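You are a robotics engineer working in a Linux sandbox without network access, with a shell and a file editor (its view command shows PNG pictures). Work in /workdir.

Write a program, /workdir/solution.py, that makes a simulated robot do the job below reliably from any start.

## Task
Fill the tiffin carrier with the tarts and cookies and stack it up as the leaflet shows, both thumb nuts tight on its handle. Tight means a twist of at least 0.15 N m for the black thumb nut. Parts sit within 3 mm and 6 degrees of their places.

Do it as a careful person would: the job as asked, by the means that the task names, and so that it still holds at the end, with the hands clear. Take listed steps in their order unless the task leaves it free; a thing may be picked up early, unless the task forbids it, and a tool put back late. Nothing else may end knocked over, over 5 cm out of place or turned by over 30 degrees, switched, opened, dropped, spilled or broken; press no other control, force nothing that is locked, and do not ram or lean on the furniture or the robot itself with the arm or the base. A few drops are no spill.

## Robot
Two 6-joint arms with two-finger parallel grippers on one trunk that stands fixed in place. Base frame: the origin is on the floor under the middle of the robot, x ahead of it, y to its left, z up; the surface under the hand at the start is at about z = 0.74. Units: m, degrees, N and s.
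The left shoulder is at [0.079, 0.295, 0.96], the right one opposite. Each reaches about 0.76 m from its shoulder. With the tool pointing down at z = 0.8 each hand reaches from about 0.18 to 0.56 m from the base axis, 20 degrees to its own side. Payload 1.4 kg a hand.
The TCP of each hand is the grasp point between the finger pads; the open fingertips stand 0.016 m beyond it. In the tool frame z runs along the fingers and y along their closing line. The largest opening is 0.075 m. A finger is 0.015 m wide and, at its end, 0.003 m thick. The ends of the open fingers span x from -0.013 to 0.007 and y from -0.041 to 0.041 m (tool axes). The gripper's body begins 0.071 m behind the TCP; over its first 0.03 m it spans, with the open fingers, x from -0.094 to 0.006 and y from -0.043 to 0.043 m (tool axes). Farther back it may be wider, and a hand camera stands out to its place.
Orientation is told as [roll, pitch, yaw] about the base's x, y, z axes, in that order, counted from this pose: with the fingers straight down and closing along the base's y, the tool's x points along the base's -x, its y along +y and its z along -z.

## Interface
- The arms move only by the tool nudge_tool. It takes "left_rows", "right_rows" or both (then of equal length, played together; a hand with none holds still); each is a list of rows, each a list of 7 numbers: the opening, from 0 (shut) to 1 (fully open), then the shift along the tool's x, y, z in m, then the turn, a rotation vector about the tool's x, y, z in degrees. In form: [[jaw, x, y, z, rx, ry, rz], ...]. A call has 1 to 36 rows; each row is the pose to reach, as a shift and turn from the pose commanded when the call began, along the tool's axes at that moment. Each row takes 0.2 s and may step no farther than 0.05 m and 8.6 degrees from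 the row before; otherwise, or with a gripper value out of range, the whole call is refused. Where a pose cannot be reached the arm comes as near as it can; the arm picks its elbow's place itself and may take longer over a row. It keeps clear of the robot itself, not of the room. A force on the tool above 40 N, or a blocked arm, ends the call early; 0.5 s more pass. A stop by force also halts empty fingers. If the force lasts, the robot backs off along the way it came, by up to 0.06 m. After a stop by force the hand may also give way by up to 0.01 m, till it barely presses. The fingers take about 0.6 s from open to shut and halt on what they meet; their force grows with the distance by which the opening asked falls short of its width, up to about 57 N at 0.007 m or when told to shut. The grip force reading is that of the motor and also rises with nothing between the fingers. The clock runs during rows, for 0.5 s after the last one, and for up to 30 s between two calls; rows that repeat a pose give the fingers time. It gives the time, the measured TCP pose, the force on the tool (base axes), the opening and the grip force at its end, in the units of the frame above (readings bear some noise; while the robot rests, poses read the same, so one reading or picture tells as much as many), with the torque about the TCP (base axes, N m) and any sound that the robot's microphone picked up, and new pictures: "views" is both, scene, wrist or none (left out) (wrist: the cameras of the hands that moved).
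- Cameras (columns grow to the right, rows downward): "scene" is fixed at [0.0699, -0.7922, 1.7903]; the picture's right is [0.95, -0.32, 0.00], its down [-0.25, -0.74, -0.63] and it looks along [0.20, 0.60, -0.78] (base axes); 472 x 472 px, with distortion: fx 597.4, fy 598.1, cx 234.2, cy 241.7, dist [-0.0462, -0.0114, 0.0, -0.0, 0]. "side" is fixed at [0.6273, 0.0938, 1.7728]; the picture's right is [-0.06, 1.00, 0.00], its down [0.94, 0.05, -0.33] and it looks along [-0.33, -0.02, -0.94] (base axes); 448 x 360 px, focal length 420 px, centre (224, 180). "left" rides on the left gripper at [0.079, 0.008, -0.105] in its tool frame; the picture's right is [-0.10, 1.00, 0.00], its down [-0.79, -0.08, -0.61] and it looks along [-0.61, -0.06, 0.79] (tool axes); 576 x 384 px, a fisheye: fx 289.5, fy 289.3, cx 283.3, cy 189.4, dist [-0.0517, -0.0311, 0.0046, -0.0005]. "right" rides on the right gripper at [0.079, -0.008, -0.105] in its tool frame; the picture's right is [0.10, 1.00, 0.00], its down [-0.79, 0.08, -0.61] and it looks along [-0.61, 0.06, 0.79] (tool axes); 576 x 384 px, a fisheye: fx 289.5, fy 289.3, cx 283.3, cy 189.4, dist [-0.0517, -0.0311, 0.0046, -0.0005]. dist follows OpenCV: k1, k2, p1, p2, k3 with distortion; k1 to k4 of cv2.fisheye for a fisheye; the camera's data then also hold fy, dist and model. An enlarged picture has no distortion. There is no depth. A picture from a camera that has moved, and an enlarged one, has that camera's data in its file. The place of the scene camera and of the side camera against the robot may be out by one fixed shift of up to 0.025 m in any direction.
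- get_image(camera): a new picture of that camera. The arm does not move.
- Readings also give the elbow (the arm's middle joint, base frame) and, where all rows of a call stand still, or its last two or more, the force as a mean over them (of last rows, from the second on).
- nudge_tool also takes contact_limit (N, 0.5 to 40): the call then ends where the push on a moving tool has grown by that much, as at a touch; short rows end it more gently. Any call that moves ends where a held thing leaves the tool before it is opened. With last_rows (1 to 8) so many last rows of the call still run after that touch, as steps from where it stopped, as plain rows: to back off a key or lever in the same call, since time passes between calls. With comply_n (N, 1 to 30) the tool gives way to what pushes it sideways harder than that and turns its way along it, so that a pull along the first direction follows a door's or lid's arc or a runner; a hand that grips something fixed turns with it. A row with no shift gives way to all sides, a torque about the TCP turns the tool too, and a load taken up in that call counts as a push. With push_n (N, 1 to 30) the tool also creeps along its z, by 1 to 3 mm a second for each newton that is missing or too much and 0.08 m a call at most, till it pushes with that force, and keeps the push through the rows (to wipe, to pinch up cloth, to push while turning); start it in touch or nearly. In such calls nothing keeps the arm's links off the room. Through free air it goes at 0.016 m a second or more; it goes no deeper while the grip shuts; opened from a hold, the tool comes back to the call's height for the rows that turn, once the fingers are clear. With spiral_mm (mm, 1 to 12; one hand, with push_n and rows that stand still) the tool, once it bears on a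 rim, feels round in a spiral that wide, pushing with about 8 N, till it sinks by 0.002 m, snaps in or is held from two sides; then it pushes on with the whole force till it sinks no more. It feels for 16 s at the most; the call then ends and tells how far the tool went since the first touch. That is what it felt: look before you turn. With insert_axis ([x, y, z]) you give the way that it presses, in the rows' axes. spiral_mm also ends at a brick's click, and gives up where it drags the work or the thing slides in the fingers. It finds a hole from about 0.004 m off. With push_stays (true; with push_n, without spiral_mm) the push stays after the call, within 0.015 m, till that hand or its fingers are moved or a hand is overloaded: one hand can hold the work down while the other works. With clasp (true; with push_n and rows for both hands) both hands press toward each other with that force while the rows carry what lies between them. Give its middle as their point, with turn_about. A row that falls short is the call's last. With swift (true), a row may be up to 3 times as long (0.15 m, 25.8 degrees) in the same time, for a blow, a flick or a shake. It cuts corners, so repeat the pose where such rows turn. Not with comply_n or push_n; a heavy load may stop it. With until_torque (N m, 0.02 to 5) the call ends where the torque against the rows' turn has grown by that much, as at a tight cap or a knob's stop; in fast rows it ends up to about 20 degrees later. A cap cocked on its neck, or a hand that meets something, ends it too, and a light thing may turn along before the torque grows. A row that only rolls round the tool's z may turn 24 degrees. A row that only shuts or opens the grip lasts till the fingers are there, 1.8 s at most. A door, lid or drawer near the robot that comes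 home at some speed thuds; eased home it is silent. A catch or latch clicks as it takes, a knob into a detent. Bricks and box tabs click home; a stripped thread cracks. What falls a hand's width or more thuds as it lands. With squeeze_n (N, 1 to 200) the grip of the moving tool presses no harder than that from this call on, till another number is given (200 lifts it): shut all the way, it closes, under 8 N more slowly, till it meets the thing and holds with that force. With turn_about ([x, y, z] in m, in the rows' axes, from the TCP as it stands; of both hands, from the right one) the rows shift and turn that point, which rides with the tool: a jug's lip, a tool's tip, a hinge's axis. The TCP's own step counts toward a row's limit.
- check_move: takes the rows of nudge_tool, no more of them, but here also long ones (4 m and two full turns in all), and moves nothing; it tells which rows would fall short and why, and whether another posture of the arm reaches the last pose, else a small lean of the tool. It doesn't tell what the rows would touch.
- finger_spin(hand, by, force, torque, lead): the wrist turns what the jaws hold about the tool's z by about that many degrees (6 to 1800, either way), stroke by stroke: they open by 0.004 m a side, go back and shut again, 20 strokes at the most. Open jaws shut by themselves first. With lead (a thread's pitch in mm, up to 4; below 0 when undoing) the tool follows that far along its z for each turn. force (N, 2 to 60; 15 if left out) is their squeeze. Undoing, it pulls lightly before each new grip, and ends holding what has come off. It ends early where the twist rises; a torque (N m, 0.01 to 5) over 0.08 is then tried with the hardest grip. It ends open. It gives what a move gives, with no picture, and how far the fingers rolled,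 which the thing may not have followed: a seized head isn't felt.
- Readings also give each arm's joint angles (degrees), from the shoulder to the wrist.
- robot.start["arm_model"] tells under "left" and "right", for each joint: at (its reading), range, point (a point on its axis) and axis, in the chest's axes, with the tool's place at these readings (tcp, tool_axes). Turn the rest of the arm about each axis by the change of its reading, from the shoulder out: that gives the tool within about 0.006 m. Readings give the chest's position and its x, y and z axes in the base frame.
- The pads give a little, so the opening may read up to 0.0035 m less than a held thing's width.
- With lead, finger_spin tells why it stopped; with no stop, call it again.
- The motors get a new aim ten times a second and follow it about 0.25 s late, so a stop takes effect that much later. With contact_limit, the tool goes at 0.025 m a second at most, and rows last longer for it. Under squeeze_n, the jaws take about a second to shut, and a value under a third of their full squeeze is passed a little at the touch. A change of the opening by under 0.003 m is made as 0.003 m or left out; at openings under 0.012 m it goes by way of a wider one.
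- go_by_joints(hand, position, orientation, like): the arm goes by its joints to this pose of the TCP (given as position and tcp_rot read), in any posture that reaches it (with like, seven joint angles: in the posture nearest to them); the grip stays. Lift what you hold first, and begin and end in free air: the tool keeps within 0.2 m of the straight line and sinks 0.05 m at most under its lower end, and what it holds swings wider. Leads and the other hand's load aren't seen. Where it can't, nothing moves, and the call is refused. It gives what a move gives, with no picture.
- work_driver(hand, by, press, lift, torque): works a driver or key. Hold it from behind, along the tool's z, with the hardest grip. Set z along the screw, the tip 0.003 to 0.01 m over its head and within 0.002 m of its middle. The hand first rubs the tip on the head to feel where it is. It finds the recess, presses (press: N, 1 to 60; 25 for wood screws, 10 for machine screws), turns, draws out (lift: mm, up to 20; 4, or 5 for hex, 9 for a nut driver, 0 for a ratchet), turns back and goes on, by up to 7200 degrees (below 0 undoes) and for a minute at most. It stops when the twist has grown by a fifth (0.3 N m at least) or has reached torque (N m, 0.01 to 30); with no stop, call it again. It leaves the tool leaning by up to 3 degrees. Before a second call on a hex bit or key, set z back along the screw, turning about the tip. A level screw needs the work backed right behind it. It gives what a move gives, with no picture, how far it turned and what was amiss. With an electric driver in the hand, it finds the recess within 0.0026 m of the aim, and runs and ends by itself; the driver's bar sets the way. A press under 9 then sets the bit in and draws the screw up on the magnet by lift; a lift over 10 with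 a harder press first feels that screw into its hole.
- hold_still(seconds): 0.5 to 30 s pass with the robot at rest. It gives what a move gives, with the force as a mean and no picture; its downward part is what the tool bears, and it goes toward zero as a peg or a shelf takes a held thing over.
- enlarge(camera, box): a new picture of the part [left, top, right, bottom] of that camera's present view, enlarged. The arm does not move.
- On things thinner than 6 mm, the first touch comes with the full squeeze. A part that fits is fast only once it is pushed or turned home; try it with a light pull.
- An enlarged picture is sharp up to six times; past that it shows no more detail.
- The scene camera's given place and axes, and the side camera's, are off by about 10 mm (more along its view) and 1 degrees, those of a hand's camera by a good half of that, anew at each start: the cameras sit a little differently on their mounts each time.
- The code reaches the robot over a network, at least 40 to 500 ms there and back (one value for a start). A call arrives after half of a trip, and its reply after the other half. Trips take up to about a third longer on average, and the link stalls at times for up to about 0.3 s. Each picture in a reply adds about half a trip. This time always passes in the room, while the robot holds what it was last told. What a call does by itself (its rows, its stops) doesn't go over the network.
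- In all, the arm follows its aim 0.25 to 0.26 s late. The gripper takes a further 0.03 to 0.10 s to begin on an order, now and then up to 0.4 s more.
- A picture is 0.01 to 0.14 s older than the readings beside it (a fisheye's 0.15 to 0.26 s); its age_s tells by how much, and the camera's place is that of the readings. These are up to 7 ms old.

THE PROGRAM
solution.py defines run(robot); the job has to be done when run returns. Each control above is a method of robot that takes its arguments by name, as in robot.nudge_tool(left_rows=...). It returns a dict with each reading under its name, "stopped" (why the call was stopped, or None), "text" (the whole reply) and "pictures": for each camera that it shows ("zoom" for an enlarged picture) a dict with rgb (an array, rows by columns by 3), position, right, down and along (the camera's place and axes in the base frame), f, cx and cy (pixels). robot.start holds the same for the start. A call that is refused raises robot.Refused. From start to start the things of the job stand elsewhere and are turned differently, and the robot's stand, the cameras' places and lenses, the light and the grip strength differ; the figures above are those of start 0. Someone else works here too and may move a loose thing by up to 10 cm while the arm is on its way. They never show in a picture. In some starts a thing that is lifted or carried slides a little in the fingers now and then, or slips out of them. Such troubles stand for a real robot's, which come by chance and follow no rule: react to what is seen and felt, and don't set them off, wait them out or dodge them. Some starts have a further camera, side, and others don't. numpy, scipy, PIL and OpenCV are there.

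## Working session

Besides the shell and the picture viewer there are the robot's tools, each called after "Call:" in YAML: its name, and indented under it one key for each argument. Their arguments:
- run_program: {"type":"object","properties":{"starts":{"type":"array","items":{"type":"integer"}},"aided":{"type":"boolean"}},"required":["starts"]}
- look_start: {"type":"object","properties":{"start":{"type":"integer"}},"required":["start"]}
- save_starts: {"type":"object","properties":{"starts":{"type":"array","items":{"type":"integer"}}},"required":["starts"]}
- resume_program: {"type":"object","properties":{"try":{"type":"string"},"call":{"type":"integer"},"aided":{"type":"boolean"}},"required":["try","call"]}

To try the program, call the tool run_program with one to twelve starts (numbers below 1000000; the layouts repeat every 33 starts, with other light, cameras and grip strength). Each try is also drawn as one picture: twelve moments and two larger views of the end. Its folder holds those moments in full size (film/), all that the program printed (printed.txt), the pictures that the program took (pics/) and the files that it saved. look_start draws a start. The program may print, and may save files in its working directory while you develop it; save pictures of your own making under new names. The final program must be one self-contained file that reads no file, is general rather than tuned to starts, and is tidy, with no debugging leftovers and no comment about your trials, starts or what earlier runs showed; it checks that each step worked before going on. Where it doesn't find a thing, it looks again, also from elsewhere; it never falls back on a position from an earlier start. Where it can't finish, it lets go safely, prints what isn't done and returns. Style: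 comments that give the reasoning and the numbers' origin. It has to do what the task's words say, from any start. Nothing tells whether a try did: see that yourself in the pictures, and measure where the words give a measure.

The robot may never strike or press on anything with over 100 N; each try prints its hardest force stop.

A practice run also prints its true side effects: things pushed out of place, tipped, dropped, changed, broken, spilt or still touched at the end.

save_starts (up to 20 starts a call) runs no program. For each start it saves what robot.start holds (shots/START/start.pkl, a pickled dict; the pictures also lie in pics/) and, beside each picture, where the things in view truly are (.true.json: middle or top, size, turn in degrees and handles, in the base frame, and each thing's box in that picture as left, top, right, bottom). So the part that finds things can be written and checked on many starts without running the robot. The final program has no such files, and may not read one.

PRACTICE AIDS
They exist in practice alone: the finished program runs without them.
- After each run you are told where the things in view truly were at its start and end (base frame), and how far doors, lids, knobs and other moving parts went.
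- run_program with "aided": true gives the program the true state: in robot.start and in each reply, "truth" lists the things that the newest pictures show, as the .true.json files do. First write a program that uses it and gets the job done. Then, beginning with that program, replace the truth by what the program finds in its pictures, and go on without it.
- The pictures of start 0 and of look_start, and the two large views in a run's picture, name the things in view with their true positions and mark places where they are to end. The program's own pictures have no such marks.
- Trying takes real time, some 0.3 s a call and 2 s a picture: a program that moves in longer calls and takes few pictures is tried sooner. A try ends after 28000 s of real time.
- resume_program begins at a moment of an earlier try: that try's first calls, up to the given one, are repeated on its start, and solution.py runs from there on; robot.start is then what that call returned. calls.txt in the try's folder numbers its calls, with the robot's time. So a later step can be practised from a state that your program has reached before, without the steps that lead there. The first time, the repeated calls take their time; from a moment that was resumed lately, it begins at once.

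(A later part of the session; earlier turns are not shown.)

```bash
cd /workdir; cat src/i_hand.py src/j_job.py
```

```text
# ---------------------------------------------------------------------------------------------
# Picking up and setting down, each step checked by eye.
# ---------------------------------------------------------------------------------------------
SEEN = 0.35  # true fits have edges under 0.5 to 0.9 of their outline, false ones under less than 0.3


def refit(thing, view, spread, steps, others=()):
    """Fit the thing to the view (spread in mm and degrees); it stays as it was if the view doesn't bear it out."""
    T, support = fit(thing, [view], np.multiply(spread, [MM, MM, MM, 1, 1, 1]), others, steps)
    if support > SEEN:
        thing.T = T
    return support > SEEN


def squashed(arm):
    """The pastry in the hand: it is as narrow as the opening along the closing line, and else keeps its shape."""
    pastry, way = arm.load, arm.held[1, :3]
    squash = np.eye(4)
    squash[:3, :3] -= max(1 - arm.width / arm.grasp.width, 0) * np.outer(way, way)
    squash[:2] *= 0.992 if pastry.name == "pineapple" else 1  # as measured, this kind is a little narrower
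    return Thing(pastry.name, pastry.kind, pastry.T, Shape(Placed(pastry.shape.solids[0], squash)))


class Handler(Planner):
    def refit_standing(self, thing, view, others=None):
        """Refit a part that stands where it was last seen; from another posture it seems up to 8 mm off, in height too."""
        others = others or self.neighbours(thing, view)
        if not thing.small:
            thing.T = levelled(thing.T) if lean(thing.T) < 4 else thing.T
            return any(refit(thing, view, [k * 5, k * 5, k * 4, 0.7, 0.7, 3], steps_around(view, thing.middle, k * 9 * MM, k * 9 * MM, MM, 4.5), others)
                       for k in (1, 2))
        steps = steps_around(view, thing.middle, 12 * MM, 6 * MM, MM)
        if lean(thing.T) > 9:
            return refit(thing, view, [4, 4, 4, 3, 3, 3], steps, others)
        thing.T = levelled(thing.T)
        if self.in_carrier(thing):  # there the carrier, in the same picture, tells the floor's height
            thing.T[2, 3] = self.floor_under(thing)
            return refit(thing, view, [5, 5, 0.3, 0.5, 0.5, 0.5], grid(span(9 * MM, MM), span(9 * MM, MM), [0], [0], [0], [0]), others)
        return refit(thing, view, [4, 4, 4, 1, 1, 1], steps, others)

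    def look_at_carrier(self, arm, thing):
        """A view of a thing with the carrier's parts at about its height; the carrier is refitted to it."""
        points = self.carrier.balls()[:, :3]
        below = np.maximum(thing.middle[2] - points[:, 2], points[:, 2] - thing.middle[2] + 0.01)
        view = arm.look(np.r_[thing.corners(8 * MM), points[below < max(below.min() + 0.02, 0.045)]])
        before, inside = self.carrier.T, [t for t in self.loose if t is not arm.load and self.in_carrier(t)]
        if not self.refit_standing(self.carrier, view):
            raise Lost("the carrier is not at its place")
        for part in inside:
            part.T = self.carrier.T @ inv(before) @ part.T
        return view

    def look_at_part(self, arm, thing):
        """Refit a standing part to a new picture, and tell whether it is there."""
        inside = thing.small and self.in_carrier(thing)
        return self.refit_standing(thing, self.look_at_carrier(arm, thing) if inside else arm.look(thing.corners(10 * MM)))

    def inspect(self, arm, thing):
        """Find out what a small part is and how it lies, if need be from further sides; forget it if there is none."""
        found, viewpoints = [], self.viewpoints(thing.middle)
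        while arm:
            view = arm.look(thing.corners(14 * MM))
            found.append(examine(thing, view, self.neighbours(thing, view)))
            seen, score, lead = max(found, key=lambda f: f[1] + min(f[2], 0.15))
            if score > 0.5 and lead > 0.08 or len(found) == (3 if score > 0.25 else 2):
                break
            last = arm.T[:3, 1]
            arm, pose = next((found for found in viewpoints if found[1][:3, 1] @ last < 0.8), (None, None))
            if arm:
                self.go(arm, pose, OPEN)
        if score > 0.3:
            thing.name, thing.T, thing.examined, thing.doubt = seen.name, seen.T, True, 0.0
            return
        self.loose.remove(thing)
        self.mirages.append(thing.middle[:2])
        if thing.doubt < SURE:
            raise Lost("the %s is not at its place" % thing.name)

    def pick(self, thing, move):
        """Take the thing up. Gives False, with nothing touched, if a look calls for a new plan."""
        arm, grasp = move.arm, move.grasp
        thing.T = move.start
        self.go(arm, lifted(thing.T @ grasp.T, HOVER), self.opening_for(thing, grasp))
        if not thing.examined:
            self.inspect(arm, thing)
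            return False
        for height in (CLOSE, 0.0):
            if not self.look_at_part(arm, thing):
                arm.follow([lifted(arm.T, HOVER - CLOSE)])
                if not thing.small:
                    self.loose = [t for t in self.loose if t is not thing]
                    raise Lost("the %s is not at its place" % thing.name)
                thing.examined = False
                return False
            goal = lifted(thing.T @ grasp.T, height)
            if not arm.follow([goal], pace=0.01, rest=0, shake=True):
                raise Failed("the hand met something over the %s" % thing.name)
            arm.settle(goal, within=2.5 * MM if height else 1.4 * MM)
        if thing.small:
            self.look_at_part(arm, thing)  # its size tells best how far off it is, and a grip spoils that
        arm.grasp, arm.origin = grasp, thing.T
        arm.grip(0, squeeze_n=SQUEEZE.get(thing.kind, 200))
        if not arm.holds():
            arm.grip(self.opening_for(thing, grasp))
            raise Failed("the fingers did not close on the %s" % thing.name)
        arm.load, arm.held = thing, inv(arm.T) @ thing.T
        arm.follow([lifted(arm.T, HOVER)], pace=0.012)
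        self.check_load(arm, arm.look(thing.corners(10 * MM)))
        return True

    def check_load(self, arm, view):
        """See that the part is in the hand, and how; where something hides it, the fingers still feel it."""
        if not arm.holds():
            raise Lost("the %s is no longer in the hand" % arm.load.name)
        if not self.refit_load(arm, view, 6 * MM):
            self.refit_load(arm, view, 12 * MM)

    def refit_load(self, arm, view, reach):
        """Find the part in the hand, where it may have slid by up to reach."""
        thing = arm.load
        seen = squashed(arm) if thing.kind == "pastry" else thing.at(thing.T)
        spin = {"pastry": 6, "nut": 0.5}.get(thing.kind, 3)
        steps = steps_around(view, thing.middle, reach, 6 * MM, MM, 0 if thing.small else 3)
        if not refit(seen, view, [3, 3, 3, spin, spin, spin], steps, self.neighbours(thing, view)):
            return False
        if thing.small:  # its tilt is seen too roughly to steer by
            seen.T = shift(*(seen.middle - thing.middle)) @ thing.T
        thing.T, arm.held = seen.T, inv(arm.T) @ seen.T
        return True

    def let_go(self, arm):
        """Open the fingers no wider than it takes, and rise."""
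        arm.load = None
        arm.grip(arm.grasp.parting)
        if arm.width < arm.grasp.parting - 1.5 * MM:  # spread against a tier's walls, they would take it along
            arm.grip(min(arm.width, arm.grasp.parting - 3 * MM))
        arm.follow([lifted(arm.T, HOVER)], pace=0.01, rest=0, shake=True)

    def put_down(self, arm, place):
        """Set the part in the hand on the table, having seen that the place is still bare."""
        thing = arm.load
        self.go(arm, raised(place, HOVER) @ inv(arm.held))
        view = arm.look(np.r_[thing.corners(8 * MM), thing.at(place).corners(15 * MM)])
        self.check_load(arm, view)
        points = ground(0)[footprint([thing.at(place)], 6 * MM) & self.bare]
        for other in self.things():
            points = points[~other.shape.hides(apply(inv(other.T), points), apply(inv(other.T), view.eye))]
        points = points[sees_well(view, points)]
        # A part that has come there would colour over 200 square mm.
        if len(points) and (norm(tint_at(view, points)[:, :2]) > 0.2).sum() * CELL ** 2 > 200 * MM ** 2:
            self.bare = self.bare & ~footprint([thing.at(place)], 0)
            raise Lost("something lies where the %s was to go" % thing.name)
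        # The hand's height is known to some 5 mm here. A small part had better fall by that than be pressed by it.
        arm.follow([raised(place, 3 * MM * thing.small) @ inv(arm.held)], pace=0.008, rest=2)
        self.let_go(arm)
        thing.T, thing.examined = place, not thing.small

    def choose(self, name):
        """The part of this name to be taken next, or else the small part most likely to have been misnamed."""
        named = [t for t in self.loose if t.name == name]
        if named:
            return min(named, key=lambda t: (not self.in_carrier(t), not t.examined, t.doubt))
        doubtful = [t for t in self.loose if not t.examined and t.doubt > SURE / 2 and name not in LARGE]
        if not doubtful:
            raise Lost("no %s is to be seen" % name)
        return max(doubtful, key=lambda t: t.doubt)

    def fetch(self, name, places, rise):
        """Take up a part of this name so that it can go to one of these places in the carrier; gives the arm and the place."""
        for _ in range(14):
            thing = self.choose(name)
            if self.in_carrier(thing):
                places = sorted(places, key=lambda place: norm(pos(self.carrier.T @ place) - pos(thing.T)))[:1]
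            takes = self.takes(thing, thing.T)
            ends = np.concatenate([self.carrier.T @ place @ SYMMETRIES[thing.kind] for place in places])
            move = direct = self.best_move(thing, takes, ends, rise)
            if not thing.examined and takes:
                move = direct if direct.arm else takes[0]
            elif direct.cost > 17 + 20 * self.in_carrier(thing):  # two easy moves and the trouble of the second cost about that much
                aside = self.move_aside(thing, takes, ends, rise)
                move = aside if aside.cost + 7 < direct.cost else direct
            if not move.arm:
                if thing.doubt < SURE:
                    raise Failed("no hand can bring the %s to its place" % name)
                self.loose.remove(thing)
                continue
            carrier = self.carrier.T
            if self.pick(thing, move):
                if move is direct:
                    return move.arm, inv(carrier) @ move.end
                self.put_down(move.arm, move.end)
        raise Failed("the %s could not be taken" % name)
# ---------------------------------------------------------------------------------------------
# The job.
# ---------------------------------------------------------------------------------------------
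HOLES = {"tier": 21 * MM, "lid": 0.0, "handle": 0.0, "nut": 0.0}  # how high up on a part its holes begin
BERTH = 13 * MM  # a part is brought over the carrier so high above what it could strike
IN_PLACE = 2.2 * MM  # the task's 3 mm, less twice the error of a fit


def stack_on(shape, kind, T):
    return Shape(*shape.solids, *[Placed(solid, T) for solid in SHAPES[kind].solids])


class Stacker(Handler):
    def __init__(self, robot):
        super().__init__(robot)
        self.filled = 0  # how many tiers have been seen to be rightly filled
        self.rounds = 0  # how often the open tier has been found wanting

    def look_at_work(self, arm):
        """Find the part in the hand and the carrier in one picture, so that the arm's errors cancel between them."""
        self.check_load(arm, self.look_at_carrier(arm, arm.load))

    def aim(self, arm, place, height=0.0):
        """The tool pose that brings the part in the hand height over its place in the carrier."""
        return self.carrier.T @ raised(place, height) @ inv(arm.held)

    def misses(self, thing, place):
        """By how much each of the part's holes is off its rod's tip, in the carrier's frame."""
        holes = np.array([[ROD_X * s, 0, HOLES[thing.kind]] for s in ((0,) if thing.small else SIDES)])
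        return apply(inv(self.carrier.T) @ thing.T, holes) - np.c_[apply(place, holes)[:, :2], np.full(len(holes), ROD_TOP)]

    def hover(self, arm, place, height):
        """Bring the part in the hand straight over its place; the arm gets there up to 8 mm off, and its camera tells how."""
        self.go(arm, self.aim(arm, place, height))
        self.look_at_work(arm)
        arm.settle(self.aim(arm, place, height), within=1.5 * MM, tries=2)

    def thread(self, arm, place):
        """Get the part's holes over the tips of the rods."""
        thing = arm.load
        tips = ROD_TOP - HOLES[thing.kind] - place[2, 3]
        self.hover(arm, place, ROD_TOP - place[2, 3] + BERTH)
        for attempt in range(8):
            arm.follow([self.aim(arm, place, tips + 3 * MM)], pace=0.008, rest=0, shake=True)
            for _ in range(3):
                arm.settle(self.aim(arm, place, tips + 3 * MM), within=0.6 * MM, tries=2)
                self.look_at_work(arm)
                if norm(self.misses(thing, place)[:, :2]).max() < 0.9 * MM:
                    break
            # Press 7 mm past the tips: friction swallows 2, and the rest would take 6 N. A circling that dies away finds a hole just missed.
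            radius = 3 * MM if thing.small else min(attempt, 2) * MM
            start, d = arm.T, gap(thing.T, self.carrier.T @ raised(place, tips - 7 * MM))[:3]
            circles = radius * np.r_[0, 0, 0.6, np.linspace(1, 0.15, 16 if radius else 2), 0]
            arm.play_poses(start, [shift(*d * min(1, (k + 1) / 3)) @ shift(r * math.cos(1.1 * k), r * math.sin(1.1 * k)) @ start
                                   for k, r in enumerate(circles)])
            self.look_at_work(arm)
            if self.misses(thing, place)[:, 2].max() < -2 * MM:
                # A part that is on the rods follows a little farther; one that only seemed so stays behind or slips aside.
                arm.press(4 * MM)
                d[2] -= 4 * MM
                self.look_at_work(arm)
                misses = self.misses(thing, place)
                if misses[:, 2].max() < -4.5 * MM and norm(misses[:, :2]).max() < 4 * MM:
                    return
            arm.press(d[2])
        raise Failed("the %s would not go onto the rods" % thing.name)

    def stack(self, name):
        """Put a tier, the lid or the handle on."""
        arm, place = self.fetch(name, [shift(z=LEVELS[name])], ROD_TOP - LEVELS[name] + BERTH)
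        thing = arm.load
        self.thread(arm, place)
        for _ in range(4):
            arm.follow([self.aim(arm, place, 2 * MM)], pace=0.006, contact_limit=12)
            self.look_at_work(arm)
            if (inv(self.carrier.T) @ thing.T)[2, 3] < LEVELS[name] + 5 * MM:
                break
        arm.follow([self.aim(arm, place, -1.5 * MM)], pace=0.004)
        self.let_go(arm)
        self.loose.remove(thing)
        self.check_stacked(arm, name)

    def check_stacked(self, arm, name):
        """See that this part lies in its place on the carrier, and count it as part of the carrier."""
        place = shift(z=LEVELS[name])
        thing = Thing(name, KINDS[name], self.carrier.T @ place)
        view = arm.look(np.r_[thing.corners(10 * MM), thing.at(self.carrier.T).corners()])
        whole = Thing("base", "base", self.carrier.T, stack_on(self.carrier.shape, thing.kind, place))
        refit(whole, view, [4, 4, 4, 0.7, 0.7, 2], steps_around(view, whole.middle, 5 * MM, 6 * MM, MM, 1.5))
        self.carrier.T, thing.T = whole.T, whole.T @ place
        refit(self.carrier, view, [1, 1, 2, 0.3, 0.3, 0.5], None, [thing])
        seen = refit(thing, view, [1, 1, 4, 2, 2, 1], grid([0], [0], span(12 * MM, MM), [0], [0], [0]), [self.carrier])
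        d = gap(self.carrier.T @ place, thing.T)
        if not seen or norm(d[:3]) > 3 * MM or norm(d[3:]) > 3:
            raise Failed("the %s does not sit in its place" % thing.name)
        self.stacked.append(name)
        self.carrier.shape, self.filling = whole.shape, []

    def compartments(self):
        return [raised(T, LEVELS[self.stacked[-1]]) for T in COMPARTMENTS]

    def put_in(self, name):
        """Put one pastry into the open tier."""
        free = [T for T in self.compartments() if all(norm(pos(T) - pos(other)) > 0.015 for other in self.filling)]
        height = TIER_HEIGHT - TIER_FLOOR + BERTH
        arm, place = self.fetch(name, free, height)
        thing = arm.load
        self.hover(arm, place, height)
        # It is let go just over the floor, since pressing it down would shift it in the light grip.
        arm.follow([self.aim(arm, place, 2.5 * MM)], pace=0.008, rest=0, shake=True)
        for _ in range(3):
            arm.settle(self.aim(arm, place, 2 * MM), within=0.6 * MM, tries=2)
            self.look_at_work(arm)
            if norm(gap(thing.T, self.carrier.T @ place)[:2]) < 0.8 * MM:
                break
        else:
            arm.settle(self.aim(arm, place, 2 * MM), within=0.6 * MM, tries=2)
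        self.let_go(arm)
        thing.T = self.carrier.T @ place
        if self.look_at_part(arm, thing):
            self.filling.append(inv(self.carrier.T) @ thing.T)
            self.loose.remove(thing)
        else:
            self.review()

    def review(self):
        """Look into the open tier from above. A pastry that is off its place counts as loose again."""
        places, found, name = self.compartments(), {}, PASTRIES[len(self.stacked) - 1]
        self.loose = [t for t in self.loose if not self.in_carrier(t)]
        tier = Thing("tier", "tier", raised(self.carrier.T, LEVELS[self.stacked[-1]]))
        for _, (arm, pose) in zip(range(3), self.viewpoints(tier.middle)):
            self.go(arm, pose, OPEN)
            self.look_at_carrier(arm, tier)
            for k, place in enumerate(places):
                upright = Thing(name, "pastry", self.carrier.T @ place)
                view = arm.look(upright.corners(12 * MM))
                seen, score, lead = examine(upright, view, [self.carrier])
                if lead < 0.1:  # from straight above, a chocolate tart looks much the same either way up
                    seen = upright
                if score > max(0.3, found.get(k, (0,))[0]) and self.refit_standing(seen, view, [self.carrier]):
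                    found[k] = score, inv(self.carrier.T) @ seen.T
            if sum(score > 0.45 for score, _ in found.values()) >= max(len(self.filling), 1):
                break
        # Each round of setting straight may disturb another pastry, so the bar comes down toward the task's own.
        allowed, self.filling = min(IN_PLACE + 0.25 * MM * self.rounds, 2.8 * MM), []
        for k, (_, T) in found.items():
            if lean(T) < 6 and norm(pos(T) - pos(places[k])) < allowed:
                self.filling.append(T)
            else:
                self.loose.append(Thing(name, "pastry", self.carrier.T @ T))
                self.loose[-1].examined = True
        self.filled = len(self.stacked) - (len(self.filling) < 4)

    def fill(self, name):
        """A piece of work on the open tier: the next pastry, or the check of all four."""
        if len(self.filling) < 4:
            return self.put_in(name)
        self.review()
        self.rounds = self.rounds + 1 if len(self.filling) < 4 else 0
        if self.rounds > 6:
            raise Failed("the %s pastries do not all sit in their places" % name)
```

```bash
cd /workdir; cat src/g_room.py src/h_plan.py src/l_run.py src/k_nuts.py
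```

```text
# ---------------------------------------------------------------------------------------------
# What stands where, and the ways through it.
# ---------------------------------------------------------------------------------------------
# Where the left hand looks from (point, yaw, tilt); the right one mirrors it. Together they show each
# place within reach at least twice, over the height of the finished carrier, from postures of all kinds.
LOOKOUTS = (((0.24, 0.28, 0.96), 0, 0), ((0.25, 0.07, 0.96), -10, 0), ((0.28, 0.2, 0.96), 0, -15), ((0.40, 0.10, 0.96), 30, 5),
            ((0.48, 0.08, 1.0), -40, 25), ((0.40, 0.35, 0.96), -60, 0), ((0.48, 0.28, 1.02), 0, 20), ((0.48, 0.36, 0.96), 55, 15))
REST = (0.2, 0.47, 0.97), 50, 0
LARGE = (*TIERS, "lid", "handle")
KINDS = {name: "tier" if name in TIERS else name for name in LARGE}
# Where each part's underside comes to lie, above the base's.
LEVELS = {name: z * MM for name, z in zip((*LARGE, "nut"), (8, 38, 68, 97.6, 105.3, 112))}
SURE = 0.2  # a small part's doubt stays under this unless it lies oddly


class Room:
    def __init__(self, robot):
        self.arms = [Arm(robot, side) for side in ("left", "right")]
        self.carrier = None  # the base with all that is stacked on it
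        self.stacked = []  # the names of those parts
        self.filling = []  # the poses, in the carrier's frame, of the pastries in the open tier
        self.loose = []
        self.mirages = []  # places where a small part seemed to be, and a close look showed none
        self.clutter, self.board, self.bare = np.zeros((0, 4)), None, None

    def other(self, arm):
        return self.arms[1 - self.arms.index(arm)]

    def things(self, but=None):
        filling = [Thing("filling", "pastry", self.carrier.T @ T) for T in self.filling]
        return [t for t in (self.carrier, *self.loose, *filling) if t and t is not but]

    def balls(self, but=None):
        return np.concatenate([BODY, self.clutter] + [t.balls() for t in self.things(but)])

    def neighbours(self, thing, view):
        """The things that may hide a piece of this one in the view."""
        sight = line(view.eye, thing.middle)[0]
        return [t for t in self.things(thing) if norm(sight - t.middle).min() < t.shape.radius + thing.shape.radius]

    def in_carrier(self, thing):
        return thing is not self.carrier and norm((thing.middle - pos(self.carrier.T))[:2]) < 50 * MM

    def floor_under(self, thing):
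        if self.in_carrier(thing) and self.stacked and self.stacked[-1] in TIERS:
            return self.carrier.T[2, 3] + LEVELS[self.stacked[-1]] + TIER_FLOOR
        return TABLE + BOARD_HEIGHT * self.board[cell_of(thing.middle)]

    @staticmethod
    def own_pose(arm, point, yaw, tilt):
        side = 1 if arm.side == "left" else -1
        return tool(np.multiply(point, [1, side, 1]), yaw * side, tilt)

    def way_to(self, arm, goal, opening, berth):
        """Three legs of poses: straight up, across by the joints at the least height that is clear, and straight down."""
        start, load, balls = arm.T, arm.load, self.balls(arm.load)
        balls[len(BODY):, 3] += berth
        hands = {Gripper.at(arm.width), Gripper.at(arm.width if load else opening)}

        def clear(T):
            if any(hand.lowest(T) < TABLE + 0.02 or hand.clearance(T, near_balls(balls, pos(T))) < 0.012 for hand in hands):
                return False
            if not load:
                return True
            there = load.at(T @ arm.held)
            under, own = balls[norm(balls[:, :2] - there.middle[:2]) < load.shape.radius + 0.015 + berth], there.balls()
            return (under[:, 2] + under[:, 3]).max(initial=TABLE) + 0.012 < (own[:, 2] - own[:, 3]).min()

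        for height in np.arange(min(start[2, 3], goal[2, 3]), 1.1, 0.015):
            up, down = ([arm.within_reach(lifted(T, h), min(arm.margin(T) + h / 0.01, 8))
                         for h in np.arange(0, max(height - T[2, 3], 0) + 0.01, 0.015)] for T in (start, goal))
            a, b = arm.angles_for(up[-1]), arm.angles_for(down[-1])
            across = [arm.pose_at(angles) for angles in np.linspace(a, b, 2 + int(abs(b - a).max() / 2.5))]
            if all(map(clear, across)):
                return up[1:], across[1:], down[-2::-1]

    def route(self, arm, goal, opening):
        """Go to goal leg by leg, since the arm cuts corners. It sags on the way, so things get 12 mm more berth if they can."""
        legs = self.way_to(arm, goal, opening, 0.012) or self.way_to(arm, goal, opening, 0.0)
        if not legs:
            raise Failed("there is no clear way for the %s hand" % arm.side)
        for k, leg in enumerate(legs):
            last = not any(legs[k + 1:])
            if leg and not arm.follow(leg[:-1] + [goal] if last else leg, rest=0, shake=last):
                raise Failed("the %s hand was stopped on its way: %s" % (arm.side, arm.reply["stopped"]))
            arm.opening = opening  # the fingers spread only once they are up

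    def go(self, arm, goal, opening=None):
        """Go to goal with the other hand out of the way, and have the fingers at this opening there."""
        self.park(self.other(arm))
        d, opening = gap(arm.T, goal), opening or arm.opening
        if norm(d[:3]) < 0.012 and norm(d[3:]) < 10:
            arm.opening = opening
            arm.follow([goal], rest=0, shake=True)
        else:
            self.route(arm, goal, opening)
        arm.confirm(goal, 0.02)

    def park(self, arm):
        rest = self.own_pose(arm, *REST)
        if norm(pos(rest) - pos(arm.T)) > 0.03:
            self.route(arm, rest, arm.opening)

    def tour(self, sway):
        """A picture from each lookout; sway shifts them all, for another look."""
        pictures = []
        for arm in self.arms:
            for point, yaw, tilt in LOOKOUTS:
                self.go(arm, arm.within_reach(self.own_pose(arm, np.add(point, [0, 0.04 * sway, 0]), yaw + 20 * sway, tilt)), OPEN)
                pictures.append((arm, arm.picture()))
        return pictures

    def first_survey(self):
        """Calibrate the cameras and the arms, and find everything."""
        pictures = []
        for sway in (0, 1, -1):
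            pictures += self.tour(sway)
            for arm in self.arms:
                arm.find_mount([picture for owner, picture in pictures if owner is arm])
                arm.set_errors(np.zeros(9))
            views = [arm.view_of(picture, OPEN) for arm, picture in pictures]
            align_views(self.arms, views)
            found = find_things(views, ("base", *LARGE))
            if sum(not t.small for t in found) == 6:
                break
        sure = [t for t in found if t.doubt < SURE]
        if not any(t.name == "base" for t in sure):
            raise Failed("the carrier's base is not to be seen")
        adjust(self.arms, views, sure)
        self.carrier = next(t for t in found if t.name == "base")
        self.clutter, self.board, self.bare = find_clutter(views, sure)
        self.take_stock([t for t in found if t is not self.carrier])

    def survey(self, sway):
        """Find again all that stands on the table."""
        views = [arm.view_of(picture, OPEN) for arm, picture in self.tour(sway)]
        top = LEVELS[(*LARGE, "nut")[min(len(self.stacked), 3)]]
        for carrier in find_again(self.carrier, top, views):
            self.carrier.T = min(carrier.T @ SYMMETRIES["base"], key=lambda T: norm(gap(T, self.carrier.T)[3:]))
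        self.take_stock(find_things(views, [name for name in LARGE if name not in self.stacked], [self.carrier]))

    def take_stock(self, found):
        for thing in found:
            if thing.small:
                thing.T = flat([*pos(thing.T)[:2], self.floor_under(thing)])
                thing.doubt += any(norm(thing.middle[:2] - xy) < 0.01 for xy in self.mirages)
        # The carrier may hide a part from the lookouts, so one that was there is kept in mind till a close look rules it out.
        for known in self.loose:
            again = any(norm(t.middle - known.middle) < 0.02 if known.small else t.name == known.name for t in found)
            if known.doubt <= SURE and not again and not self.in_carrier(known):
                known.doubt = SURE
                found.append(known)
        self.loose = found


# ---------------------------------------------------------------------------------------------
# Choosing the arm, the grasp and, where one move will not do, a place on the table in between.
# ---------------------------------------------------------------------------------------------
HOVER, CLOSE = 45 * MM, 14 * MM  # the heights over a grasp from which the part is looked at
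MIDDLE = np.array([0.41, 0.0])  # here both hands reach well from many sides
# A small part let go at up to 24 degrees falls upright. One that stood on its head is laid on its side first.
LEANS = {0: 0, 12: 0.7, 24: 3, 82: 25, 88: 26, 94: 28, 100: 34}
# The places of the pastries: in the middle of each of a tier's four compartments, 31.5 mm from its axis.
COMPARTMENTS = [shift(a * 22.3 * MM, b * 22.3 * MM, TIER_FLOOR) for a in SIDES for b in SIDES]


class Move:
    """An arm takes a part that stands at the pose start and sets it at end."""

    def __init__(self, cost=np.inf, arm=None, grasp=None, start=None, end=None):
        self.cost, self.arm, self.grasp, self.start, self.end = cost, arm, grasp, start, end


class Planner(Room):
    def on_carrier(self, thing, T):
        """Whether T is a small part's place in a tier or on a rod."""
        return thing.small and norm((pos(T) - pos(self.carrier.T))[:2]) < ROD_X + 5 * MM

    def opening_for(self, thing, grasp):
        return grasp.parting if self.on_carrier(thing, thing.T) else grasp.opening

    def takes(self, thing, T):
        """All the ways to take the thing at pose T, the cheapest first."""
        starts, moves, inside = T @ SYMMETRIES[thing.kind], [], self.on_carrier(thing, T)
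        balls = self.balls(thing)
        balls = near_balls(balls, pos(T)) if thing.small else balls
        for arm in self.arms:
            for grasp in GRASPS[thing.kind]:
                poses, opening = starts @ grasp.T, self.opening_for(thing.at(T), grasp)
                cost, i = best_pose(arm, poses, opening, balls, HOVER, grasp.cost + (slant_cost(poses) if inside else 0))
                if i is not None:
                    moves.append(Move(cost, arm, grasp, starts[i]))
        return sorted(moves, key=lambda move: move.cost)

    def best_move(self, thing, takes, ends, rise, extra=0.0):
        """The cheapest move to one of the poses ends, to which the thing comes down from rise above."""
        balls, inside, best = near_balls(self.balls(thing), pos(ends[0]), 0.33), self.on_carrier(thing, ends[0]), Move()
        for take in takes:
            if take.cost >= best.cost:
                break
            poses = ends @ take.grasp.T
            costs = extra + (slant_cost(poses) if inside else 0)
            cost, i = best_pose(take.arm, poses, take.grasp.parting, balls, rise, costs, most=best.cost - take.cost)
            if i is not None:
                best = Move(take.cost + cost, take.arm, take.grasp, take.start, ends[i])
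        return best

    def free_places(self, thing, yaws, count):
        """Rows of cost and pose for places on the bare table with room for the thing, the nearest to the middle first."""
        free = self.bare & ~footprint([t for t in self.things(thing) if not self.in_carrier(t)], 0)
        room = cv2.distanceTransform(free.astype(np.uint8), cv2.DIST_L2, 5) * CELL
        spots, rows = GROUND[::4, ::4][room[::4, ::4] > 0.03], []
        for yaw, cost in yaws.items():
            balls = moved_balls(turn(z=yaw), thing.shape.balls[::3])
            spare = (room[cell_of(spots[:, None] + balls[:, :2])] - balls[:, 3]).min(1)
            costs = cost + (norm(spots - MIDDLE) / 0.08) ** 2 + (np.maximum(0.035 - spare, 0) / 0.015) ** 2
            rows += [(c, flat([*xy, TABLE], yaw)) for c, xy in zip(costs[spare > 0.012], spots[spare > 0.012])]
        chosen = []
        for cost, T in sorted(rows, key=lambda row: row[0]):
            if len(chosen) < count and all(norm(gap(T, other) * [25, 25, 0, 0, 0, 0.04]) > 1 for _, other in chosen):
                chosen.append((cost, T))
        return chosen

    def move_aside(self, thing, takes, ends=None, rise=0.0):
        """The best move to the table, costed with the move from there to one of the poses ends, if these are given."""
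        poses, extra, best = SYMMETRIES[thing.kind], 0.0, Move()
        if thing.small:
            leaning = [resting(thing.at(turn(y=s * a) @ shift(*-thing.shape.middle)), 0).T for a in LEANS for s in SIDES]
            poses, extra = np.concatenate([ROUND @ T for T in leaning]), np.repeat(list(LEANS.values()), 2 * len(ROUND))
        yaws = dict.fromkeys([0] if thing.small else range(0, 180, 30), 0.0)
        for cost, place in self.free_places(thing, yaws, 5 if thing.small else 8):
            move = self.best_move(thing, takes, place @ poses, HOVER, extra)
            if move.cost < best.cost:
                move.cost += 0.1 * cost
                if ends is not None:
                    move.cost += self.best_move(thing, self.takes(thing, place), ends, rise).cost
                best = min(best, move, key=lambda m: m.cost)
        return best

    def viewpoints(self, point):
        """Arms and poses from which to look steeply down on a point: the best, then others from other sides."""
        # The point is to lie midway between the fingertips and the picture's far edge, 18 degrees off the fingers' way.
        sight = turn(y=-18)[:3, 2]
        poses = np.concatenate([shift(*point) @ ROUND @ tool([0, 0, 0], 0, tilt) @ shift(*-(CAMERA + distance * sight))
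                                for distance in (0.17, 0.21, 0.25) for tilt in (-10, *TILTS)])
        balls, eyes = near_balls(self.balls(), point, 0.4), poses[:, :3, :3] @ CAMERA + poses[:, :3, 3] - point
        extra = 8 * (1 - unit(eyes)[:, 2]) + 10 * norm(eyes)
        while True:
            (_, i), arm = min(((best_pose(arm, poses, OPEN, balls, 0.0, extra, point), arm) for arm in self.arms), key=lambda o: o[0][0])
            if i is None:
                return
            yield arm, poses[i]
            extra[poses[:, :3, 1] @ poses[i, :3, 1] > 0.7] = np.inf


# ---------------------------------------------------------------------------------------------
# The whole job, and getting over setbacks.
# ---------------------------------------------------------------------------------------------
SETBACKS = 7  # a step is given up after so many


class Job(Fastener):
    def open_steps(self):
        """The leaflet's steps that are still to do, each in words and as a piece of work toward it."""
        steps = [(self.carrier, "finding the parts", self.first_survey), (self.seated, "setting the base ready", self.seat_base)]
        for k, name in enumerate(LARGE):
            steps.append((name in self.stacked, "the %s" % (name + " tier" if name in TIERS else name), partial(self.stack, name)))
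            if name in TIERS:
                steps.append((self.filled > k, "the four %s pastries" % PASTRIES[k], partial(self.fill, PASTRIES[k])))
        steps += [(len(self.nuts) == 2, "putting on the nuts", self.start_nut), (self.tight, "tightening the nuts", self.fasten)]
        return [(words, work) for done, words, work in steps if not done]

    def empty_hands(self):
        for arm in self.arms:
            if arm.load:
                arm.grip(0)  # time for the fingers to close if the part has gone
                if not arm.holds():
                    self.loose, arm.load = [t for t in self.loose if t is not arm.load], None
            if arm.opening == 0 and not arm.load:
                arm.grip(min(arm.width + 9 * MM, OPEN))
        for arm in self.arms:
            if arm.load:
                self.check_load(arm, arm.look(arm.load.corners(15 * MM)))
                move = self.move_aside(arm.load, [Move(0.0, arm, arm.grasp)])
                self.put_down(arm, move.end if move.arm else arm.origin)

    def recover(self, sway):
        """Set down what is held and find out how things stand, on the table and on the carrier."""
        self.empty_hands()
        if not self.carrier:
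            return
        self.survey(sway)
        for name in LARGE[len(self.stacked):][:1]:
            # The part that is due and isn't on the table may have slid down the rods.
            if self.filled >= min(len(self.stacked), 3) and all(t.name != name for t in self.loose):
                self.check_stacked(self.go_to_see(raised(self.carrier.T, LEVELS[name] + 0.01)), name)
        if self.stacked and self.stacked[-1] in TIERS:
            self.review()
        if "handle" in self.stacked:
            for owner in self.arms:
                self.nuts.setdefault(owner, ROD_TOP - 8 * MM)
                if not self.look_at_nut(self.go_to_see(self.nut_of(owner).T), owner):
                    del self.nuts[owner]

    def go_to_see(self, T):
        for arm, pose in self.viewpoints(pos(T)):
            self.go(arm, pose, OPEN)
            return arm
        raise Failed("no hand can get a view of the carrier")

    def do(self, troubles):
        """Work through the steps; troubles are the errors that count as a setback."""
        setbacks, sound = {}, True
        while self.open_steps():
            words, work = self.open_steps()[0]
            try:
                if sound:
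                    work()
                else:
                    self.recover(sway=setbacks.get(words, 1) % 3 - 1)
                sound = True
            except troubles as trouble:
                print("Setback with %s: %s." % (words, trouble))
                setbacks[words], sound = setbacks.get(words, 0) + 1, False
                if setbacks[words] > SETBACKS:
                    return

    def withdraw(self, troubles):
        for action in [self.empty_hands] * 3 + [partial(self.park, arm) for arm in self.arms]:
            try:
                action()
            except troubles as trouble:
                print("Setback in withdrawing: %s." % trouble)


def run(robot):
    job, troubles = Job(robot), (Failed, robot.Refused)
    job.do(troubles)
    job.withdraw(troubles)
    undone = [words for words, _ in job.open_steps()]
    print("Not done: %s." % ", ".join(undone) if undone else "The carrier is filled and stacked, and both nuts are tight.")
# ---------------------------------------------------------------------------------------------
# The nuts. Each hand turns the nut on its own side, in strokes about the rod with the fingers
# tilted, so that the hand passes over the handle and stays in its own half.
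# ---------------------------------------------------------------------------------------------
NUT_OPENING = 32 * MM
NUT_SEAT = shift(ROD_X, 0, LEVELS["nut"])
STROKE_STEP = 7.5
PITCH = 1 * MM  # as measured: six turns take a nut from the top of the thread to its seat
# Twists as read (N m). A free nut reads 0.05, for the joints' friction, give or take 0.025. A light grip of 12 N
# slips at 0.15, before the carrier would turn along. Tight is the task's 0.15 beyond free, and as much again to be safe.
LIGHT, HARD, SNUG, TIGHT = 12, 45, 0.125, 0.31


def stroke_table():
    """For each tilt, the tool's poses round a nut, clockwise, and which of them clear the handle and the other hand."""
    shape = stack_on(stack_on(SHAPES["base"], "lid", shift(z=LEVELS["lid"])), "handle", shift(z=LEVELS["handle"]))
    balls, hand, table = shape.balls[norm(shape.balls[:, :2] - [ROD_X, 0]) > 13 * MM], Gripper.at(NUT_OPENING), {}
    for tilt in (35, 42, 50, 60):
        poses = np.array([Grasp((0, 0, 12), yaw, tilt, 6.5, 0, 0).T for yaw in np.arange(360, 0, -STROKE_STEP)])
        table[tilt] = poses, np.array([hand.clearance(T, balls) > 3 * MM and apply(T, hand.corners)[:, 0].min() > 6 * MM
                                       for T in NUT_SEAT @ poses])
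    return table


STROKES = stroke_table()


def own_end(arm, T):
    """The carrier's pose T, turned by half if need be, so that this arm's rod is on its x axis."""
    return T if (T[1, 0] > 0) == (arm.side == "left") else T @ turn(z=180)


def best_stroke(arm, T):
    """The tool's poses, in the nut's frame, along the best stroke on a carrier at T; and its length in degrees."""
    best = 0, []
    for tilt, (poses, clear) in STROKES.items():
        world = own_end(arm, T) @ NUT_SEAT @ poses
        run = []
        for pose, ok in zip(poses, clear & (np.minimum(arm.margin(world), arm.margin(raised(world, 0.025))) > 6)):
            run = run + [pose] if ok else []
            # Past 100 degrees a stroke gains little, and a steep hand sees and feels better than a flat one.
            worth = min(STROKE_STEP * (len(run) - 1), 100) * (1 - tilt / 100)
            if worth > best[0]:
                best = worth, run
    return best[1]


class Fastener(Stacker):
    def __init__(self, robot):
        super().__init__(robot)
        self.nuts = {}  # for each arm, the height of its nut on the rod
        self.seated = self.tight = False

    def awkwardness(self, T):
        """How hard the work is on a base at T: it grows with the reach of the farther arm, and as the nuts' strokes get short."""
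        reach = max(norm((pos(T) - arm.kin.waist)[:2]) for arm in self.arms)
        stroke = STROKE_STEP * (min(len(best_stroke(arm, T)) for arm in self.arms) - 1)
        return (max(reach - 0.47, 0) / 0.03) ** 2 + (max(80 - stroke, 0) / 10) ** 2

    def move_to_seat(self, ignored=()):
        """The move of the base that makes up best for its trouble, were the ignored things not there."""
        base, loose = self.carrier, self.loose
        self.loose = [t for t in loose if t not in ignored]
        takes, best = self.takes(base, base.T), Move(self.awkwardness(base.T) - 4)
        for cost, place in self.free_places(base, {90 + d: (d / 15) ** 2 for d in span(30, 5)}, 12):
            move = self.best_move(base, takes, place @ SYMMETRIES["base"], HOVER)
            move.cost = self.awkwardness(place) + 0.4 * (move.cost + cost)
            best = min(best, move, key=lambda m: m.cost)
        self.loose = loose
        return best

    def seat_base(self):
        """Far off, the hands would work flat and at full stretch, and they can't turn a nut that lies behind the handle.

        So such a base is first set nearer and crosswise. If the handle lies there, that is moved out of the way.
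        """
        handle = self.choose("handle")
        move, better = self.move_to_seat(), self.move_to_seat([handle])
        if better.arm and better.cost < move.cost - 3:
            self.loose.append(self.carrier.at(better.end))
            aside = self.move_aside(handle, self.takes(handle, handle.T))
            self.loose.pop()
            if aside.cost < 15:
                self.pick(handle, aside)
                self.put_down(aside.arm, aside.end)
                move = self.move_to_seat()
        if move.arm:
            self.pick(self.carrier, move)
            self.put_down(move.arm, move.end)
            if not self.look_at_part(move.arm, self.carrier):
                raise Lost("the base is not where it was set down")
        self.seated = True

    def nut_of(self, arm):
        return Thing("nut", "nut", own_end(arm, self.carrier.T) @ shift(ROD_X, 0, self.nuts[arm]))

    def things(self, but=None):
        return super().things(but) + [self.nut_of(arm) for arm in self.nuts]

    def start_nut(self):
        """Slip a nut over a free rod, down to where the thread begins."""
        seats = {arm: inv(self.carrier.T) @ own_end(arm, self.carrier.T) @ NUT_SEAT for arm in self.arms if arm not in self.nuts}
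        arm, place = self.fetch("nut", list(seats.values()), ROD_TOP - LEVELS["nut"] + BERTH)
        owner, thing = min(seats, key=lambda a: norm(pos(seats[a]) - pos(place))), arm.load
        self.thread(arm, place)
        self.let_go(arm)
        self.loose.remove(thing)
        self.nuts[owner] = ROD_TOP - 8 * MM  # it slides on so far
        if not self.look_at_nut(arm, owner) or self.nuts[owner] > ROD_TOP - 3 * MM:
            del self.nuts[owner]
            raise Lost("the nut did not stay on its rod")

    def look_at_nut(self, arm, owner):
        """Measure how high the owner's nut is on its rod, and tell whether it is there at all."""
        view = self.look_at_carrier(arm, self.nut_of(owner))
        nut = self.nut_of(owner)
        seen = refit(nut, view, [0.4, 0.4, 3, 0.3, 0.3, 0.3], grid([0], [0], span(8 * MM, 0.5 * MM), [0], [0], [0]), [self.carrier])
        self.nuts[owner] = (inv(self.carrier.T) @ nut.T)[2, 3]
        return seen

    def stroke_poses(self, arm, most):
        """The middle part, most degrees long at the most, of the best stroke on this arm's nut."""
        run = best_stroke(arm, self.carrier.T)
        if len(run) < 3:
            raise Failed("the %s hand cannot turn its nut" % arm.side)
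        count = min(len(run), 1 + round(most / STROKE_STEP))
        return [self.nut_of(arm).T @ T for T in run[(len(run) - count) // 2:][:count]]

    def straddle(self, arm, most, part):
        """Set the open fingers about the arm's nut, this part of the way along a stroke, and give the stroke."""
        def entry():
            poses = self.stroke_poses(arm, most)
            return poses[int(part * len(poses))]

        d = gap(arm.T, entry())
        if norm(d[:3]) > 8 * MM or norm(d[3:]) > 12:
            self.route(arm, raised(entry(), 25 * MM), NUT_OPENING)
            self.look_at_nut(arm, arm)
            arm.follow([entry()], pace=0.008, rest=0, shake=True)
        if not self.look_at_nut(arm, arm):
            raise Failed("the nut is not to be seen on its rod")
        arm.follow([entry()], pace=0.008, rest=0, shake=True)
        arm.settle(entry(), within=0.8 * MM, tries=2)
        return self.stroke_poses(arm, most)

    @staticmethod
    def twist(arm):
        return arm.reply[arm.side + "_ft_torque"][2]

    def run_down(self):
        """Spin the nuts down with a light grip till they are snug.

        One nut seated well ahead of the other would tip the lid up at the other rod, so the higher one goes next.
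        A hand waits halfway along its stroke; at the end nearer the robot it would be in the other arm's way.
        """
        last_turns = dict.fromkeys(self.arms, 0.0)  # made where the seat seems less than a turn away
        for _ in range(60):
            arm = max((arm for arm in self.arms if last_turns[arm] < 2), key=self.nuts.get, default=None)
            if not arm:
                return
            poses = self.straddle(arm, 100, 0.5)
            half = len(poses) // 2
            turns, free_turns = STROKE_STEP * (len(poses) - 1) / 360, (self.nuts[arm] - LEVELS["nut"]) / PITCH - 0.8
            for _ in range(np.clip(int(free_turns / turns), 1, 4)):
                arm.play_poses(poses[half], poses[half - 1::-1])
                arm.opening = 0
                arm.play_poses(poses[0], poses + poses[-1:] * 2, squeeze_n=LIGHT)
                if free_turns < 0:
                    last_turns[arm] += 2 if self.twist(arm) > SNUG else turns
                arm.opening = NUT_OPENING
                arm.play_poses(poses[-1], poses[:half - 1:-1])
                self.nuts[arm] -= turns * PITCH
        raise Failed("the nuts do not go down their threads")

    def hold_nut(self, arm):
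        """Take hold of the arm's nut at the beginning of a short stroke, and give the stroke."""
        poses = self.straddle(arm, 55, 0)
        arm.grip(0, squeeze_n=LIGHT)
        if abs(arm.width - 22.5 * MM) > 3 * MM:
            raise Failed("the %s hand did not close on its nut" % arm.side)
        return poses

    def wrench(self, arm, poses):
        """Turn the held nut step by step along the stroke, let go of it, and tell whether it came tight."""
        arm.grip(0, squeeze_n=HARD)
        for k in range(1, len(poses)):
            arm.play_poses(poses[k - 1], [poses[k]] * 3)
            tight = self.twist(arm) > TIGHT
            if tight:
                break
        arm.play_poses(poses[k], [poses[k - 1]] * 2)  # the wrist is wound up by more than this step
        arm.opening = NUT_OPENING
        arm.play_poses(poses[k - 1], poses[k - 1:k] * 2 + poses[k - 1::-1])
        return tight

    def tighten(self):
        """Tighten each nut while the other hand holds the carrier by the other; then try the first one again."""
        strokes = {arm: self.hold_nut(arm) for arm in self.arms}
        for arm in (*self.arms, self.arms[0]):
            for _ in range(8):
                tight = self.wrench(arm, strokes[arm])
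                strokes[arm] = self.hold_nut(arm)
                if tight:
                    break
            else:
                raise Failed("the %s nut does not come tight" % arm.side)
        for arm in self.arms:
            arm.grip(NUT_OPENING)
            arm.follow([raised(arm.T, 25 * MM)], pace=0.01)

    def fasten(self):
        for arm in self.arms:
            self.park(arm)
        self.run_down()
        self.tighten()
        self.tight = True
```

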